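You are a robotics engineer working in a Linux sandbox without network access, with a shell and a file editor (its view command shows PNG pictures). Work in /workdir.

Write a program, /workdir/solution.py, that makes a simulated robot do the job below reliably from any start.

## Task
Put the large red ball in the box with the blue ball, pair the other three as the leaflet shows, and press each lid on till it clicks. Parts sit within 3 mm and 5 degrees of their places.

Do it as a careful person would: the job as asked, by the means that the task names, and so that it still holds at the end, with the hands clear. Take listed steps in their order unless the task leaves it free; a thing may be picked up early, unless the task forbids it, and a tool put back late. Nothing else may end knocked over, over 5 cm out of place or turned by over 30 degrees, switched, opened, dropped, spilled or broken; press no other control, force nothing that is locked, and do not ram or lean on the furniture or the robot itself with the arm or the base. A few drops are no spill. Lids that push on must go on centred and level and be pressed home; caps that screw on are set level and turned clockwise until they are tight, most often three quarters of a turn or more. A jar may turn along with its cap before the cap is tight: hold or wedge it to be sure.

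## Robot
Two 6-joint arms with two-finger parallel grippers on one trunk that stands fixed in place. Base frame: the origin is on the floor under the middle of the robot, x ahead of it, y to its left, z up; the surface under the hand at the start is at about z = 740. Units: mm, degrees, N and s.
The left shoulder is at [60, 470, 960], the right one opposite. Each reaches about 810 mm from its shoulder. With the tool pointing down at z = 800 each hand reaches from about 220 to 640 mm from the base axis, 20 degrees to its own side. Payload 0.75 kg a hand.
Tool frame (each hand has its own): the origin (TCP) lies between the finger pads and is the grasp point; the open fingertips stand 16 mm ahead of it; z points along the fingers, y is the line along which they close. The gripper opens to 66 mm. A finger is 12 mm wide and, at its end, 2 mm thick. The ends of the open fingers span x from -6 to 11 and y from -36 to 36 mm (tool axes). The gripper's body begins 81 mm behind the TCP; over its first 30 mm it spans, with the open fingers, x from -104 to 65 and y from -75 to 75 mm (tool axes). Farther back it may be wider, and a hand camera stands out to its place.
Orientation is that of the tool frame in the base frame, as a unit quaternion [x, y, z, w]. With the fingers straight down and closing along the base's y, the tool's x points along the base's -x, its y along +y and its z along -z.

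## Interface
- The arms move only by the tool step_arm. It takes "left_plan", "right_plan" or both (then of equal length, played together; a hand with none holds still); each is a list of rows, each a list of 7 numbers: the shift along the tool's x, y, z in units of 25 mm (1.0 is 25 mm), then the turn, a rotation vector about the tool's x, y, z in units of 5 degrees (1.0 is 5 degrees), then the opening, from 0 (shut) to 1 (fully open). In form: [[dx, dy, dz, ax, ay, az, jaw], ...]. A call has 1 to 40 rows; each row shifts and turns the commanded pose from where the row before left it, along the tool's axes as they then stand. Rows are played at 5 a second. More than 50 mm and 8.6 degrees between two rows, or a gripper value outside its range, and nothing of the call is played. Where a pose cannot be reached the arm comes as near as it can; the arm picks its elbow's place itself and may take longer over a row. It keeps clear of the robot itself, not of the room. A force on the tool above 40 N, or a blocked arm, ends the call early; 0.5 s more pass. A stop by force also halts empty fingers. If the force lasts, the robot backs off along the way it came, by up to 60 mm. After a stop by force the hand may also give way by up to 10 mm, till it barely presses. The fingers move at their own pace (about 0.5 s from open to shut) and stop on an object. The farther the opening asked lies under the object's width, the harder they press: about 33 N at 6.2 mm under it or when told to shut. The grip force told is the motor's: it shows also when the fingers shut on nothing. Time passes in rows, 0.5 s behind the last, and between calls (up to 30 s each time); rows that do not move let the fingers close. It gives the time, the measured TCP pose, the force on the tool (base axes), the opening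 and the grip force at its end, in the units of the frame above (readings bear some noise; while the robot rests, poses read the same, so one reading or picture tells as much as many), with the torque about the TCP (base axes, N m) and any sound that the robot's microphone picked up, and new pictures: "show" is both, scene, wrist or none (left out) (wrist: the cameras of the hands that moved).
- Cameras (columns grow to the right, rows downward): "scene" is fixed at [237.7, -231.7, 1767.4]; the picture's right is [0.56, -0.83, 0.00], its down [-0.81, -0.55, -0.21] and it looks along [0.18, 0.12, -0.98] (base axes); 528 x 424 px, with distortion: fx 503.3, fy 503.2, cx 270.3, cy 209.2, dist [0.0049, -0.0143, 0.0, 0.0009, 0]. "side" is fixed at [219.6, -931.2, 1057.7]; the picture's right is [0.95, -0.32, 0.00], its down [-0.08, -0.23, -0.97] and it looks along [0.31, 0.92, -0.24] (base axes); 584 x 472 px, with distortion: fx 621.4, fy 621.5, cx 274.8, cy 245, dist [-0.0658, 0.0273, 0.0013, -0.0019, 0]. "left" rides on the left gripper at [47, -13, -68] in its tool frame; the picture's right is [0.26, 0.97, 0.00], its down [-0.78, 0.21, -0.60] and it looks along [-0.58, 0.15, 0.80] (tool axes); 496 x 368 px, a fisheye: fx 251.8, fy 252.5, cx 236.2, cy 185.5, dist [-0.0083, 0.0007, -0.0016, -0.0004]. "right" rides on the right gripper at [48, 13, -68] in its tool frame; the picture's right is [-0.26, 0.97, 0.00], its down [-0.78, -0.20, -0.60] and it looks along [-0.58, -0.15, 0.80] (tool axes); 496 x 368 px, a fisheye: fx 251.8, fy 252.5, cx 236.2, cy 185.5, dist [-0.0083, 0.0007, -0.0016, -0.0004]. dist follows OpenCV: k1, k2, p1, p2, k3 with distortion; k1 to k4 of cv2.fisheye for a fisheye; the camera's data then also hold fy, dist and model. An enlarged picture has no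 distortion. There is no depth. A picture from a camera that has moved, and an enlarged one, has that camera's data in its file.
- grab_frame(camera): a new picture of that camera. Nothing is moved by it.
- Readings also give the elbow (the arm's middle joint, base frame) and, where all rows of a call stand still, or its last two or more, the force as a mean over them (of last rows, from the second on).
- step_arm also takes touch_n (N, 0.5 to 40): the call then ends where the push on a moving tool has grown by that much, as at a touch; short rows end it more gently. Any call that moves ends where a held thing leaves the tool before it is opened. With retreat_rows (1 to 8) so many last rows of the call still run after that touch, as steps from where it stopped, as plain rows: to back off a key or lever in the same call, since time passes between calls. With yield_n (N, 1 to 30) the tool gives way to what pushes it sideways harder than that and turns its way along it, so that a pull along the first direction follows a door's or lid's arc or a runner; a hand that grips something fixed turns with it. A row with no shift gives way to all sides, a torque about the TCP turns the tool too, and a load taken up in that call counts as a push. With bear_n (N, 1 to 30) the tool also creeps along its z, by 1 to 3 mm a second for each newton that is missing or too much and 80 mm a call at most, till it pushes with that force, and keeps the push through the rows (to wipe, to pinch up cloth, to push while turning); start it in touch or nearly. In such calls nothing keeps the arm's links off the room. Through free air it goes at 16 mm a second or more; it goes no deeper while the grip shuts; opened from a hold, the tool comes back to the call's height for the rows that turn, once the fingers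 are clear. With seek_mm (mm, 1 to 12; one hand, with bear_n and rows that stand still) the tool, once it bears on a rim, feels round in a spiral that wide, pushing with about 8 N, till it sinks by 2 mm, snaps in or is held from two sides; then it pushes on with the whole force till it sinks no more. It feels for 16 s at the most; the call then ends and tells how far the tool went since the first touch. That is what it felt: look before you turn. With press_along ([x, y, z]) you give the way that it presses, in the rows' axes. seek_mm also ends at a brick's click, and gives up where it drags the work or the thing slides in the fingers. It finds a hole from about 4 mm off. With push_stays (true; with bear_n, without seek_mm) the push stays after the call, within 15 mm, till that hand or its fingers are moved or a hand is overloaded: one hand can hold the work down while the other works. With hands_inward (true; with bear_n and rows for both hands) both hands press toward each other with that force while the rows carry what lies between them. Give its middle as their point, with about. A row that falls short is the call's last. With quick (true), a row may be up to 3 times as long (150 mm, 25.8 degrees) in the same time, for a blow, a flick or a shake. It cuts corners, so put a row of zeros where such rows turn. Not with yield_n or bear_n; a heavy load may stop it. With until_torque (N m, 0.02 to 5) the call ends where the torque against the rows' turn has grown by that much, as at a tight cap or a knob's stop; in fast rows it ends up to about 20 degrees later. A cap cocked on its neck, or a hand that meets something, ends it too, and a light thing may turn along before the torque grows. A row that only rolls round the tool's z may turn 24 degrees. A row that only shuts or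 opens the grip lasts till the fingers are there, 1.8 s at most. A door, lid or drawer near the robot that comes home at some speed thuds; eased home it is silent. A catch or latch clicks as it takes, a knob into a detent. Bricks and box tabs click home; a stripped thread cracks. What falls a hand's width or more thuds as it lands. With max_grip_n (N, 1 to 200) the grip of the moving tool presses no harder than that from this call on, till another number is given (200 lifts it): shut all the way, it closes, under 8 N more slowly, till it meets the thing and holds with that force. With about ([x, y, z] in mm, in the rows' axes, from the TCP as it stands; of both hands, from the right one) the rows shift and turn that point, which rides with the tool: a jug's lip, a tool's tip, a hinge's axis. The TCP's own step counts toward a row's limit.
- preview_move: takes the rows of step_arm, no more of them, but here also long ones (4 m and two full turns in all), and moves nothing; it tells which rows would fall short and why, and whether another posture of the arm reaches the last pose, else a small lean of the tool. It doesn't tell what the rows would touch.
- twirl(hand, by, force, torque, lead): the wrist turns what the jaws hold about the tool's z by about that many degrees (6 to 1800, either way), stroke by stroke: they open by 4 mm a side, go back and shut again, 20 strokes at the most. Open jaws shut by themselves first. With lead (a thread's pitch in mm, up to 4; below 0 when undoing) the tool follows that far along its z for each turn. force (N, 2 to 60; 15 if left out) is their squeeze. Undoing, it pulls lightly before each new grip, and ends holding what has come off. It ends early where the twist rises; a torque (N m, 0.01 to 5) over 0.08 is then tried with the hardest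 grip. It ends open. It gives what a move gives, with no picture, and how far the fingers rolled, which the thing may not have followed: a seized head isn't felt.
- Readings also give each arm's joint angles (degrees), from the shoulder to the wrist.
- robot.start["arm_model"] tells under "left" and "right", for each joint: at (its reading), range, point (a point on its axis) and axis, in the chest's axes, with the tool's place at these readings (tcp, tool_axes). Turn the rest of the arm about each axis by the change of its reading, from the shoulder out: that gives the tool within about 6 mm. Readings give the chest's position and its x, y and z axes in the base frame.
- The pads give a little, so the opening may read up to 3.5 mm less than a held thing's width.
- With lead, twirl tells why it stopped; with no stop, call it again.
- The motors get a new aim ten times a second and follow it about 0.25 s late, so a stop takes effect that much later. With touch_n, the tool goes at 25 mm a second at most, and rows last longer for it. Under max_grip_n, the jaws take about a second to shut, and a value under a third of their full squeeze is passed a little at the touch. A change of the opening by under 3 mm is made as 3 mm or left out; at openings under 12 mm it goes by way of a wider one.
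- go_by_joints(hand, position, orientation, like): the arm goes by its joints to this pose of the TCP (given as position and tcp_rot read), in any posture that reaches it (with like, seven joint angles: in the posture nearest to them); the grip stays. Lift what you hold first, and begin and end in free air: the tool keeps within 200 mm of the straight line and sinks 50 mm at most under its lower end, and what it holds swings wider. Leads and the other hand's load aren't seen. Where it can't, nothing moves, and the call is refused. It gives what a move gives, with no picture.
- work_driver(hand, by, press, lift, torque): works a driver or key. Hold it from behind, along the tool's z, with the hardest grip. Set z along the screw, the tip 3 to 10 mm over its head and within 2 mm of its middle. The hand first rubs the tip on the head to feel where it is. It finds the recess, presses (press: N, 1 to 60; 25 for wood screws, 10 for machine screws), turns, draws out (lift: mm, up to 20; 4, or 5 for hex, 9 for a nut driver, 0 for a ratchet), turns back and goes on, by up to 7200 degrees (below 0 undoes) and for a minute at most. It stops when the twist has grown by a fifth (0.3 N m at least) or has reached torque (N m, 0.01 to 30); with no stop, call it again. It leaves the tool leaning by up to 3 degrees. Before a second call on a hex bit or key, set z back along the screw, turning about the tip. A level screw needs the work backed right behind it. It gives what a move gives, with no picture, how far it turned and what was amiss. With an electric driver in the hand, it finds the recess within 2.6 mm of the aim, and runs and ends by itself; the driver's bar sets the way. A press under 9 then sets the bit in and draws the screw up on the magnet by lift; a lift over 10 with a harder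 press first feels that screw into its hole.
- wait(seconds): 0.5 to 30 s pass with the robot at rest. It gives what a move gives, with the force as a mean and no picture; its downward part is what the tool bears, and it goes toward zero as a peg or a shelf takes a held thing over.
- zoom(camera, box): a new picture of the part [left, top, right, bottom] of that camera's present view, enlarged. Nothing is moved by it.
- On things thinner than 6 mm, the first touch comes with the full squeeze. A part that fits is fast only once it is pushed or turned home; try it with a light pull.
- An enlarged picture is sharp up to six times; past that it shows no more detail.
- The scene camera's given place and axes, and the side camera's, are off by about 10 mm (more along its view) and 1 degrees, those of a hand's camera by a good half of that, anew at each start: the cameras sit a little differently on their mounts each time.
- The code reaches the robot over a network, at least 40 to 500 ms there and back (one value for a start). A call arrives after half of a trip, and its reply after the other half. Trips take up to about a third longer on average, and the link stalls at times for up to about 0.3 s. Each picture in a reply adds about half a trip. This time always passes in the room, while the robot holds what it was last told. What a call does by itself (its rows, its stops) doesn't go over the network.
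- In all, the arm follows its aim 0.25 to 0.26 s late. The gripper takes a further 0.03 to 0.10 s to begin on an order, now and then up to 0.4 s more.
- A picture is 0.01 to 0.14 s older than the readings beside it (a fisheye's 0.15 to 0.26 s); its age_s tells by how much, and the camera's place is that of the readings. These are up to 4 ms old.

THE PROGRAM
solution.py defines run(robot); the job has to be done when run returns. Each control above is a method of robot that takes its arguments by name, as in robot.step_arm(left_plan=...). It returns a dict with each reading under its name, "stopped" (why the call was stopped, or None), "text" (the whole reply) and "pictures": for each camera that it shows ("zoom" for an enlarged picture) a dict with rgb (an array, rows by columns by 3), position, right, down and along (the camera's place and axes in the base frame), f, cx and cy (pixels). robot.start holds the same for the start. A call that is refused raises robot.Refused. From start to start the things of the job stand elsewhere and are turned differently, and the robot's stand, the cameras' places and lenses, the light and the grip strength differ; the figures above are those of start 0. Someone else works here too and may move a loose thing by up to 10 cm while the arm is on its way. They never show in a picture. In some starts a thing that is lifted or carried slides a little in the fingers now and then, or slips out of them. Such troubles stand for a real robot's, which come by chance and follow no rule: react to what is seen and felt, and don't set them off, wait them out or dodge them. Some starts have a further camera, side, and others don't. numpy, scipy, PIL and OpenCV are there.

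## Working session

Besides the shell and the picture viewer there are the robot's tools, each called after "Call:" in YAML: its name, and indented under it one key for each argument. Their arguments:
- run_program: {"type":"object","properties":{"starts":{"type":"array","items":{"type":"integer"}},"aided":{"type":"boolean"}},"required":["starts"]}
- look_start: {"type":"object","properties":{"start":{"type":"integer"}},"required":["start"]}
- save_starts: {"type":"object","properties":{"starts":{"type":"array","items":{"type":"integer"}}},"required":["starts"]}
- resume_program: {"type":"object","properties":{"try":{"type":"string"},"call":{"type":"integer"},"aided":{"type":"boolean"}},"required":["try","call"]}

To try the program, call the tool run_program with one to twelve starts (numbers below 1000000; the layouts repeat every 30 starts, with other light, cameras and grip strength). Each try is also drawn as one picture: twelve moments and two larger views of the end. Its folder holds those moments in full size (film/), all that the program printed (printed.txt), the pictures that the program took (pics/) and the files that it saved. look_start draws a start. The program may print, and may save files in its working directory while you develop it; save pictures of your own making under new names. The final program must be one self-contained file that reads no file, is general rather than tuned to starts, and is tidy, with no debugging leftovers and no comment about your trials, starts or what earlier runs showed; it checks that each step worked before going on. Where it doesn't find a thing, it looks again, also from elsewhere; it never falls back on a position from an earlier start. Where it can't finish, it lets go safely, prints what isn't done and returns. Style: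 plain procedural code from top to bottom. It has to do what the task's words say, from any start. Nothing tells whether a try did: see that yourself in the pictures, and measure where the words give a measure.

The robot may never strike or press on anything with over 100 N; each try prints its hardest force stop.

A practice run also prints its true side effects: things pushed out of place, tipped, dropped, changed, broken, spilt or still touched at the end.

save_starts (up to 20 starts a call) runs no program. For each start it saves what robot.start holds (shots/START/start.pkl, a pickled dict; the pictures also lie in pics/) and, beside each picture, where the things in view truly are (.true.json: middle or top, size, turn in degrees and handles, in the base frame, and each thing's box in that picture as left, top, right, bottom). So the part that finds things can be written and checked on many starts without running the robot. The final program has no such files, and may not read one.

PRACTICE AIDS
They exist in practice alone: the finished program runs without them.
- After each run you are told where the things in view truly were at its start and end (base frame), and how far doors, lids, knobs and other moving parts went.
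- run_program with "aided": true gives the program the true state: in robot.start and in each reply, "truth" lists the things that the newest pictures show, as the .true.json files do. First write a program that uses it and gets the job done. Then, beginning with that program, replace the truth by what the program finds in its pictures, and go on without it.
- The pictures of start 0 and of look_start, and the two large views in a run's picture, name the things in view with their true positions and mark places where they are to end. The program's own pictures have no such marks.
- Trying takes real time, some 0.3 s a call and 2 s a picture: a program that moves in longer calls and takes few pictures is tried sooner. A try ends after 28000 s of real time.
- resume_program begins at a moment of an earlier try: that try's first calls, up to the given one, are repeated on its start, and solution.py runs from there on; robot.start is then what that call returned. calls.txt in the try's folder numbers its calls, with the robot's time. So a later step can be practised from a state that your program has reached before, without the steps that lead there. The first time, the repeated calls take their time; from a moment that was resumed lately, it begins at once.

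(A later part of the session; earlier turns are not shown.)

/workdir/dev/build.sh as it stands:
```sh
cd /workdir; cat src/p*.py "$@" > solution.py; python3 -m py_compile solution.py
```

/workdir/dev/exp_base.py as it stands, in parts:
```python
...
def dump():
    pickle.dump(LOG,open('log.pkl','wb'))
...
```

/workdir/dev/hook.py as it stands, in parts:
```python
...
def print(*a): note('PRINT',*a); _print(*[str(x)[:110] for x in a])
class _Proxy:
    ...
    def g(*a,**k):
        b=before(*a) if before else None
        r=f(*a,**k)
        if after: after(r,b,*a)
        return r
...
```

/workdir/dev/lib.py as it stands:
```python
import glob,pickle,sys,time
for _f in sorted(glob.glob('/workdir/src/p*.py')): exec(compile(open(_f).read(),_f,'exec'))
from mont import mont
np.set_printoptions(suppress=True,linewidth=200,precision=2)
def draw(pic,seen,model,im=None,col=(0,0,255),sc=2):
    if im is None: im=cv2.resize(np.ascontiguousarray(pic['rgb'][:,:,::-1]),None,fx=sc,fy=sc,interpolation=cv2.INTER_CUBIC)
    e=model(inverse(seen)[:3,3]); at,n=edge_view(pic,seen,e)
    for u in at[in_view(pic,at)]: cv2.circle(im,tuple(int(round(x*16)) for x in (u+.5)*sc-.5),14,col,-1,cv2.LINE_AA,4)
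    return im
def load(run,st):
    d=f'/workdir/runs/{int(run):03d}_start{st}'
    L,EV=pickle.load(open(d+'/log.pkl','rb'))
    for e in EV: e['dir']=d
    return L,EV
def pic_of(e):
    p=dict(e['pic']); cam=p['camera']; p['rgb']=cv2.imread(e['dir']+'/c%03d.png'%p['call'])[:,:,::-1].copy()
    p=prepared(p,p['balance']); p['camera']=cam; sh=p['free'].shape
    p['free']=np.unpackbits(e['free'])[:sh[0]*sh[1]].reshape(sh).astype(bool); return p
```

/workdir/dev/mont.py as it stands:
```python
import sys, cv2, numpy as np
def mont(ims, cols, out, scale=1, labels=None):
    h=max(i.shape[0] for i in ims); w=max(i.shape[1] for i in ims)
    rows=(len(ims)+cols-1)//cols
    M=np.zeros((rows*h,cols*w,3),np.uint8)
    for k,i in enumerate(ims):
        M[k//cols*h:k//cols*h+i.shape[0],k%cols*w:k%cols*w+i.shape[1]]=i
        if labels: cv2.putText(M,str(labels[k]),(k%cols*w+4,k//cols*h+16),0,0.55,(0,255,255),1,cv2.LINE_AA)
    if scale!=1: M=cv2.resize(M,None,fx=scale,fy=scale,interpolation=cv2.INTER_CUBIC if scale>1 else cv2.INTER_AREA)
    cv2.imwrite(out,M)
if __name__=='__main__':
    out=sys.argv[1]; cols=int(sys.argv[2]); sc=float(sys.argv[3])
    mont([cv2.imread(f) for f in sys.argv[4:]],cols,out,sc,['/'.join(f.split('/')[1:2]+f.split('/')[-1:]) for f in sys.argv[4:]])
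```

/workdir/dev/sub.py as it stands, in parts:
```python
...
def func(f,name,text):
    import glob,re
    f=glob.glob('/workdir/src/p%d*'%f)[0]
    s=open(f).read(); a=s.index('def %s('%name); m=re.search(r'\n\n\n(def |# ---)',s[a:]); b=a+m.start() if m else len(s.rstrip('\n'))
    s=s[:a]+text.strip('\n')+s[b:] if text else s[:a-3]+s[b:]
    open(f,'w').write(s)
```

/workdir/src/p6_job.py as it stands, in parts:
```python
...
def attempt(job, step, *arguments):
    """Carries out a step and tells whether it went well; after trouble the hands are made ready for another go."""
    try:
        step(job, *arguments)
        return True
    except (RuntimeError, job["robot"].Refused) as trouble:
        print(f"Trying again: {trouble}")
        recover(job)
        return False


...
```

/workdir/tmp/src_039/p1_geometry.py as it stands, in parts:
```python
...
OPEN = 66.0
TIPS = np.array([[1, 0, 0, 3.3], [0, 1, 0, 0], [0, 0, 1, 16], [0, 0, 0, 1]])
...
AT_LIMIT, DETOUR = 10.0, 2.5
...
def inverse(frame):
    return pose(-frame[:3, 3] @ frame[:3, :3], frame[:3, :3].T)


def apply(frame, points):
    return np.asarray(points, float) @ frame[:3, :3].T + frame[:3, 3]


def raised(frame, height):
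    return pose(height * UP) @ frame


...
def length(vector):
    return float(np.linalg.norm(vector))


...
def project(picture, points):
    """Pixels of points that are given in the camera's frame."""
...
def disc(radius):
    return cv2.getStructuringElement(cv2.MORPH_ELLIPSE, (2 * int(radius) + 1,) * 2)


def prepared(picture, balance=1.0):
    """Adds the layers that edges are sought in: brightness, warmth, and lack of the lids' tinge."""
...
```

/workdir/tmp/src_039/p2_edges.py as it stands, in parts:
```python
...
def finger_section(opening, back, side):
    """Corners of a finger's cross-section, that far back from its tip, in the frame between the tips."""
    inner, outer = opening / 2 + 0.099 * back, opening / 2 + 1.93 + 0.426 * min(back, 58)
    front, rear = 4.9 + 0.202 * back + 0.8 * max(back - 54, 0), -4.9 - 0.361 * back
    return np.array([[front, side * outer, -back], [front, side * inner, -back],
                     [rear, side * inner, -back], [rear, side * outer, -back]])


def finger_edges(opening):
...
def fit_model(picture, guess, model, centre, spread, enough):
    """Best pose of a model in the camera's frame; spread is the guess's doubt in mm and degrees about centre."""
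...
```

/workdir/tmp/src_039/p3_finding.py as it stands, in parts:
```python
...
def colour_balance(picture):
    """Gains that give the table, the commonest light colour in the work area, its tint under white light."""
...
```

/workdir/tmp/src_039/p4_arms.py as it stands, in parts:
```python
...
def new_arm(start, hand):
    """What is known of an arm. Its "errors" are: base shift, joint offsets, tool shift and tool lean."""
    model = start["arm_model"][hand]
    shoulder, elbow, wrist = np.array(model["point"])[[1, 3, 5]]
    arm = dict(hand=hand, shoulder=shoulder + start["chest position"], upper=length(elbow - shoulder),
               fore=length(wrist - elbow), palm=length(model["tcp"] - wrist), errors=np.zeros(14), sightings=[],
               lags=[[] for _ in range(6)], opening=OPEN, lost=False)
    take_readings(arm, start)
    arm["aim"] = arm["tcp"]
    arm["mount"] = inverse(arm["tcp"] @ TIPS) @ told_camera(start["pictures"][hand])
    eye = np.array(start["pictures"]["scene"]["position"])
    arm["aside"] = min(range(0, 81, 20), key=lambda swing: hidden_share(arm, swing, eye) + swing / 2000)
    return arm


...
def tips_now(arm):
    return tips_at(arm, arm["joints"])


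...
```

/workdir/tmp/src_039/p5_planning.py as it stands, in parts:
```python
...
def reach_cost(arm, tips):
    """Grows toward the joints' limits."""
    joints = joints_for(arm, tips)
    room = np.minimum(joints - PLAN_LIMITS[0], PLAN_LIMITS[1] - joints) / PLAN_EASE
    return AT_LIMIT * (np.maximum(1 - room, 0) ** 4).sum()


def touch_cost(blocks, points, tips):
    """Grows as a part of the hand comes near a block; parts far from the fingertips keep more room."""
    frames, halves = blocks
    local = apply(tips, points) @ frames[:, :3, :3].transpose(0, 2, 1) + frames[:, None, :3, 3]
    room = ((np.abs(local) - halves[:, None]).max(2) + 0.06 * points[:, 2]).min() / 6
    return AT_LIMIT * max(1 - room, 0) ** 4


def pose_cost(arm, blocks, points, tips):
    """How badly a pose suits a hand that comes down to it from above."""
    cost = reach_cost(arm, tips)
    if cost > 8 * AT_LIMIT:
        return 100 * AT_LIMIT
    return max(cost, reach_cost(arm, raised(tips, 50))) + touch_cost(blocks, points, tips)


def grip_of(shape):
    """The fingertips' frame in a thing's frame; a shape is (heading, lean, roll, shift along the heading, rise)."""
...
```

View /workdir/tmp/m.png

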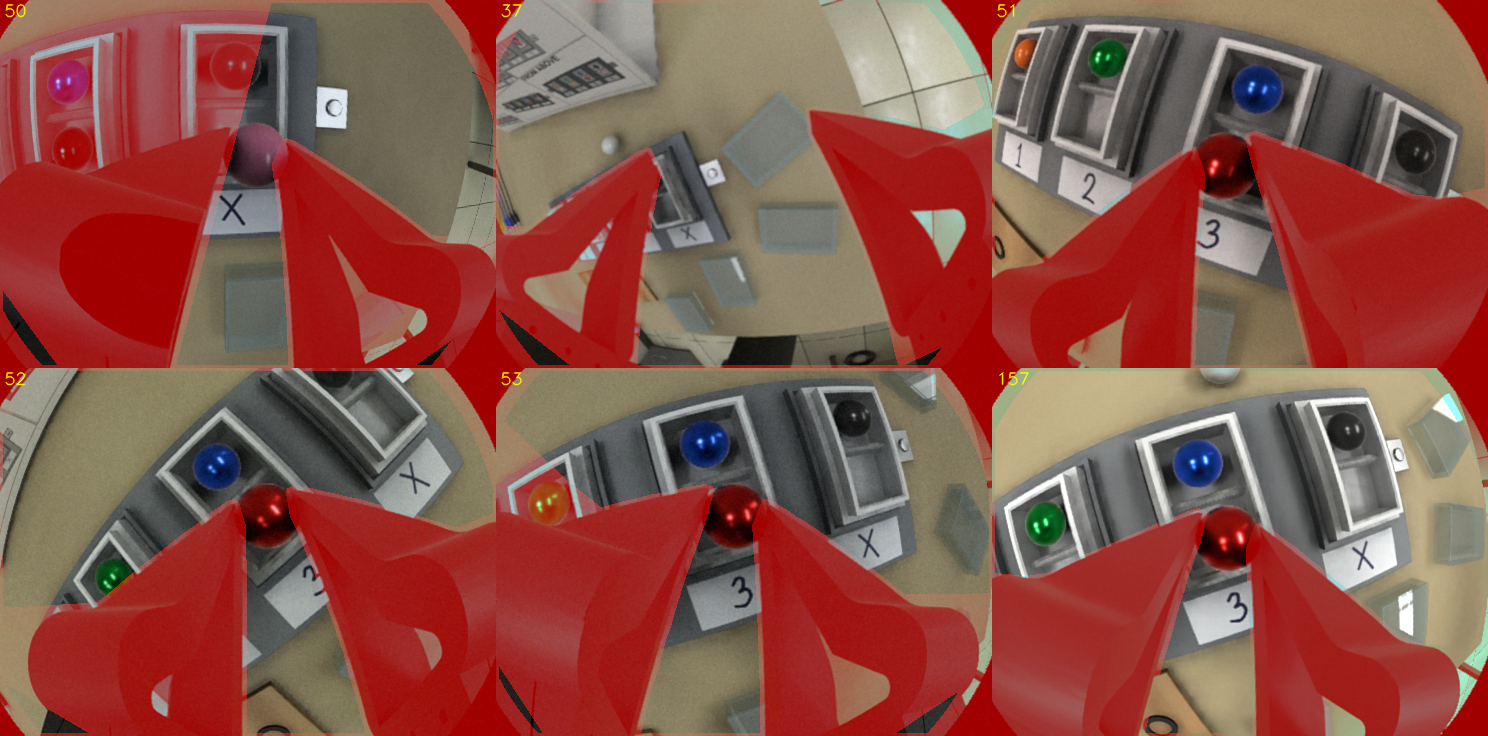

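```bash
cd /workdir && cat > tmp/mask.py <<'E'
import sys; sys.path.insert(0,'/workdir/dev')
exec(open('/workdir/dev/lib.py').read())
ims=[];lab=[]
def sec(opening,back,side):
    s=finger_section(opening,back,side); s[:,0]=np.minimum(s[:,0],float(sys.argv[1])); return s
def mask(p,mount,w):
    fingers=np.zeros(p['free'].shape,np.uint8)
    for side in(-1,1):
        for back in range(0,80,4):
            pts=np.vstack([sec(w,back+m,side) for m in(0,4)])
            px=project(p,apply(inverse(mount),pts)); cv2.fillConvexPoly(fingers,cv2.convexHull(np.rint(px).astype(np.int32)),1)
    return cv2.dilate(fingers,disc(4))
for run_,st,h in ((40,50,'left'),(40,52,'right'),(33,21,'right'),(34,44,'right'),(33,28,'right'),(34,37,'left')):
    L,EV=load(run_,st); job=pickle.load(open(EV[0]['dir']+'/job.pkl','rb'))
    for lo,hi in((15,25),(40,60)):
      for e in EV:
        w=L[e['pic']['call']-2][2].get(h+'_gripper_width',66)
        if e['kind']=='fit' and e['by']=='sight_rack' and e['pic']['name']==h and lo<w<hi:
            p=pic_of(e); im=np.uint8(255*(p['rgb'][:,:,::-1]/255)**0.6).copy(); m=mask(p,job['arms'][h]['mount'],w)
            cv2.drawContours(im,cv2.findContours(m,cv2.RETR_LIST,cv2.CHAIN_APPROX_NONE)[0],-1,(0,0,255),1); ims.append(im); lab.append(st); break
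mont(ims,4,'tmp/m.png',0.8,lab)
E
python3 tmp/mask.py 26
```

```text
(no output)
```

View /workdir/tmp/m.png

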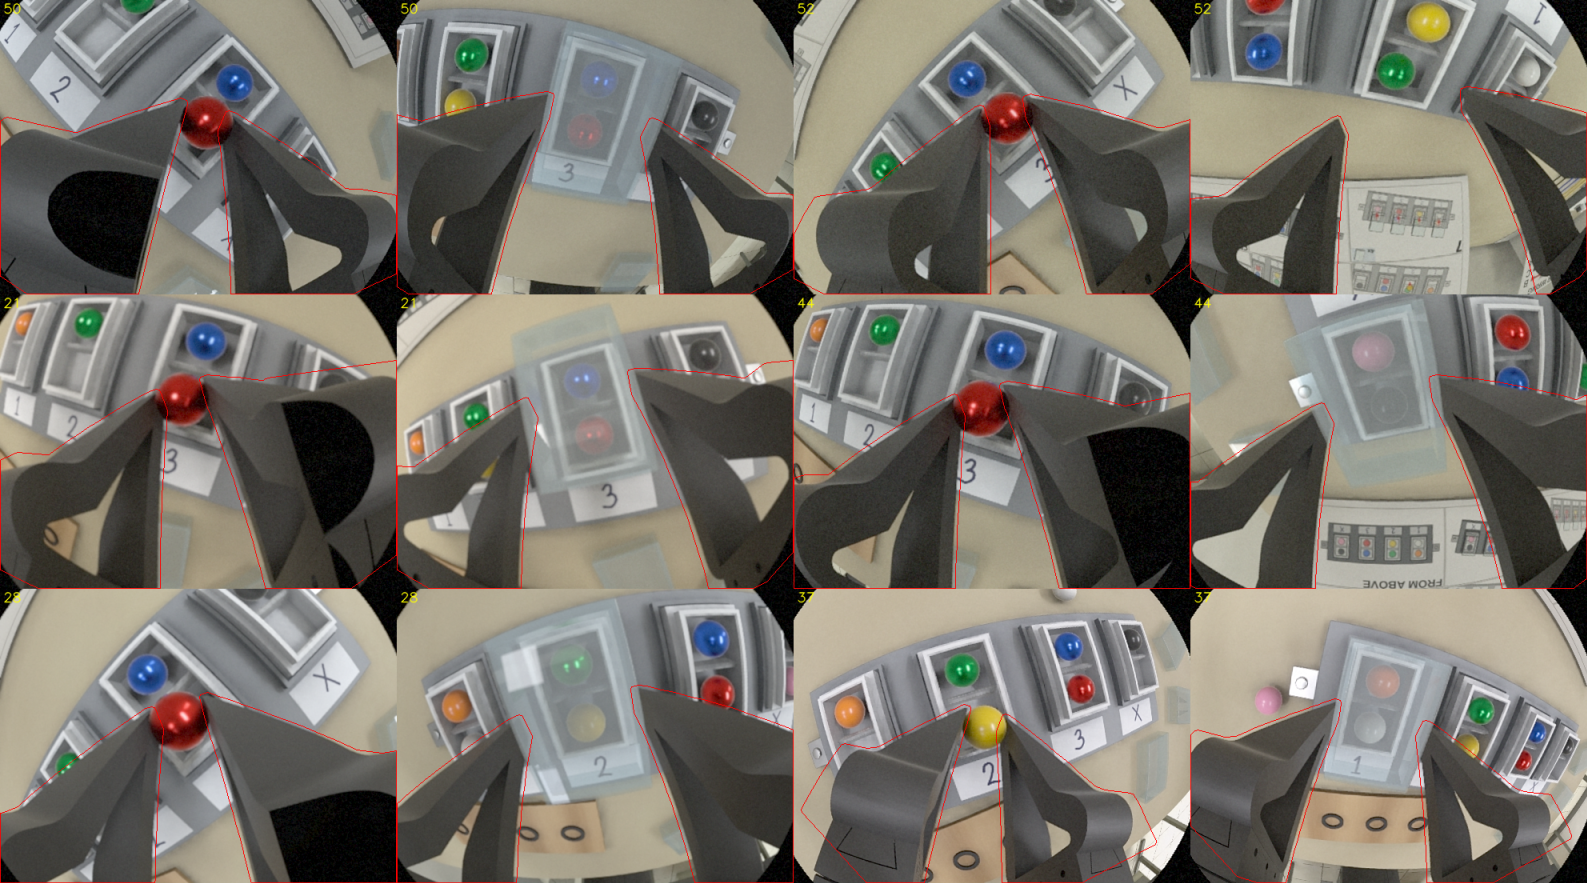

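```bash
cd /workdir && python3 - <<'E'
import sys; sys.path.insert(0,'dev'); from sub import *
sub(2,'4.9 + 0.202 * back + 0.8 * max(back - 54, 0), -4.9','min(4.9 + 0.202 * back + 0.8 * max(back - 54, 0), 25), -4.9')
sub(4,'opening=OPEN, lost=False)','opening=OPEN, lost=False, failed=[])')
func(5,'pose_cost','''def pose_cost(arm, blocks, points, tips):
    """How badly a pose suits a hand that comes down to it from above; it is the worse for each like one that failed."""
    cost = reach_cost(arm, tips)
    if cost > 8 * AT_LIMIT:
        return 100 * AT_LIMIT
    failures = sum(length((tips - other)[:2, 3]) < 20 and length((tips - other)[:3, :3]) < 0.5
                   for other in arm["failed"])
    return max(cost, reach_cost(arm, raised(tips, 50))) + touch_cost(blocks, points, tips) + 0.8 * failures
''')
sub(6,'''        print(f"Trying again: {trouble}")
''','''        print(f"Trying again: {trouble}")
        for arm in job["arms"].values():
            arm["failed"].append(tips_now(arm))
''')
E
cat > tmp/out.py <<'E'
import sys,os; sys.path.insert(0,'/workdir/dev')
exec(open('/workdir/dev/lib.py').read())
cv2.setNumThreads(1)
def one(s):
    st=pickle.load(open(f'/workdir/shots/{s}/start.pkl','rb')); o={}
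    for c in ('scene','left','right'):
        p=st['pictures'][c]; g=np.float32(p['rgb']); m=g.mean(2); top=np.percentile(m,85)
        o[c+' f']=p['f']; o[c+' w']=g.shape[1]; o[c+' top']=top; o[c+' sat']=(g.max(2)>=254).mean()
        o[c+' noise']=np.median(np.abs(m-cv2.GaussianBlur(m,(0,0),1)))/top*100
        a=np.hypot(*np.gradient(cv2.GaussianBlur(m,(0,0),.6))); b=np.hypot(*np.gradient(cv2.GaussianBlur(m,(0,0),2.5))); k=b>np.percentile(b,98)
        o[c+' sharp']=np.percentile(a[k]/b[k],80); bal=colour_balance(p); o[c+' rb']=bal[0]/bal[2]; o[c+' g']=bal[1]/np.sqrt(bal[0]*bal[2])
        if c!='scene':
            arm=new_arm(st,c); told=arm['mount']
            globals()['raw_hand_picture']=lambda job,arm:p
            pic=prepared(p); edges=finger_edges(arm['width'])
            fit=fit_model(pic,inverse(pic['camera'])@arm['tcp']@TIPS,lambda eye:edges,(0,0,0),(5,5,6,.3,.3,.3),.97)
            mo=inverse(fit['seen']); o[c+' share']=fit['share']
            for i,n in enumerate('xyz'): o[c+' m'+n]=mo[i,3]; o[c+' d'+n]=mo[i,3]-told[i,3]; o[c+' a'+n]=mo[i,2]
        else:
            o['dist']=length(np.array(p['position'])-[485,0,740])/p['f']
    for i,n in enumerate('xyz'): o['chest'+n]=st['chest position'][i]
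    return o
if __name__=='__main__':
    from multiprocessing import Pool
    S=sorted(map(int,os.listdir('/workdir/shots')))
    with Pool(2) as P: R=P.map(one,S,1)
    pickle.dump((S,R),open('tmp/out.pkl','wb'))
    for k in R[0]:
        v=np.array([r[k] for r in R]); i=np.argsort(v)
        print(k,*['%.3g@%d'%(v[j],S[j]) for j in i[:2]],'| %.3g |'%np.median(v),*['%.3g@%d'%(v[j],S[j]) for j in i[-2:]])
E
python3 tmp/out.py
```

```text
scene f 416@45 423@122 | 489 | 579@129 579@157
scene w 528@0 528@1 | 528 | 528@420 528@427
scene top 118@187 122@57 | 149 | 184@0 190@54
scene sat 0@12 0@10 | 8.93e-06 | 0.00541@54 0.0244@96
scene noise 0.288@31 0.308@96 | 0.57 | 1@42 1.09@28
scene sharp 2.64@427 2.66@240 | 2.97 | 3.41@106 3.48@33
scene rb 0.784@17 0.787@55 | 0.928 | 1.16@11 1.33@71
scene g 0.934@78 0.935@14 | 0.969 | 1@17 1.01@81
dist 1.69@92 1.7@117 | 2.12 | 2.38@360 2.45@45
left f 252@0 252@1 | 252 | 252@420 252@427
left w 496@0 496@1 | 496 | 496@420 496@427
left top 106@23 112@50 | 151 | 195@81 202@39
left sat 0@3 0@5 | 5.48e-06 | 0.0107@270 0.0112@80
left noise 0.271@123 0.276@390 | 0.536 | 1.17@21 1.23@23
left sharp 2.04@60 2.06@93 | 2.57 | 3.01@307 3.02@38
left rb 0.797@129 0.818@79 | 0.934 | 1.07@59 1.07@66
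left g 0.939@47 0.939@52 | 0.967 | 0.993@124 0.997@68
left share 0.833@12 0.84@36 | 0.916 | 0.965@48 0.965@15
left mx 32.6@217 33@240 | 44.1 | 53.9@180 54@37
left dx -11.8@217 -11.5@240 | -0.312 | 9.59@37 9.61@180
left ax -0.583@217 -0.583@62 | -0.576 | -0.568@63 -0.568@13
left my -21.2@29 -20.1@88 | -12.6 | -5.45@124 -5.39@217
left dy -8.45@29 -7.76@17 | -0.0769 | 7.07@124 7.39@217
left ay 0.148@34 0.15@55 | 0.155 | 0.161@50 0.161@128
left mz -97.1@4 -96@1 | -84.8 | -73.7@33 -73.4@6
left dz -13.1@4 -13@1 | -0.693 | 10.5@307 10.8@6
left az 0.798@62 0.798@20 | 0.802 | 0.808@13 0.808@63
right f 252@0 252@1 | 252 | 252@420 252@427
right w 496@0 496@1 | 496 | 496@420 496@427
right top 112@57 118@113 | 148 | 195@330 224@270
right sat 0@1 0@2 | 0 | 0.0533@307 0.0954@270
right noise 0.253@83 0.267@277 | 0.499 | 1.15@33 1.2@57
right sharp 2@21 2.05@3 | 2.55 | 3.05@13 3.07@49
right rb 0.724@307 0.767@55 | 0.917 | 1.1@120 1.14@115
right g 0.921@119 0.925@390 | 0.965 | 0.994@367 0.999@427
right share 0.796@65 0.814@44 | 0.902 | 0.959@157 0.961@116
right mx 32.9@21 33.4@108 | 43 | 52.7@10 54.1@24
right dx -11.4@21 -11.4@99 | -1.49 | 9.64@116 10.6@24
right ax -0.584@5 -0.584@97 | -0.577 | -0.569@73 -0.568@119
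right my 0.607@52 4@33 | 12.8 | 19.7@22 20.4@97
right dy -12.7@52 -9.38@33 | 0.00167 | 7.51@100 7.57@97
right ay -0.162@91 -0.162@64 | -0.154 | -0.147@427 -0.146@93
right mz -96.7@102 -95.3@116 | -82.8 | -69.1@28 -62.1@108
right dz -15.8@116 -13.5@102 | 0.478 | 14.1@28 21.2@108
right az 0.797@5 0.797@97 | 0.802 | 0.807@67 0.809@119
chestx -0.2@27 -0.2@21 | 0 | 0.2@337 0.2@420
chesty -0.3@330 -0.3@217 | 0 | 0.2@114 0.2@307
chestz 960@0 960@13 | 960 | 960@64 960@307
```

```bash
cd /workdir && cat > tmp/fm.py <<'E'
import sys,os; sys.path.insert(0,'/workdir/dev')
exec(open('/workdir/dev/lib.py').read())
ims=[];lab=[]
for s,c in((65,'right'),(108,'right'),(44,'right'),(12,'left'),(270,'right'),(307,'right')):
    st=pickle.load(open(f'/workdir/shots/{s}/start.pkl','rb')); p=st['pictures'][c]
    arm=new_arm(st,c); pic=prepared(p); edges=finger_edges(arm['width'])
    fit=fit_model(pic,inverse(pic['camera'])@arm['tcp']@TIPS,lambda eye:edges,(0,0,0),(5,5,6,.3,.3,.3),.97)
    ims.append(draw(pic,fit['seen'],lambda eye:edges,sc=1)); lab.append('%d %.2f'%(s,fit['share']))
mont(ims,3,'tmp/m.png',1,lab)
import glob
o=[]
for d in sorted(glob.glob('runs/03[2-9]*')+glob.glob('runs/040*')):
    try: L,EV=pickle.load(open(d+'/log.pkl','rb'))
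    except: continue
    o+=[(round(e['fit']['share'],2),d[5:],e['pic']['call']) for e in EV if e.get('by')=='find_mount']
print(len(o),[(float(a),b,c) for a,b,c in sorted(o)[:6]],np.median([x[0] for x in o]))
E
python3 tmp/fm.py; sh dev/build.sh dev/hook.py
```

```text
84 [(0.87, '038_start67', 9), (0.89, '040_start50', 22), (0.9, '032_start13', 8), (0.9, '040_start53', 22), (0.91, '039_start40', 22), (0.91, '039_start41', 22)] 0.96
```

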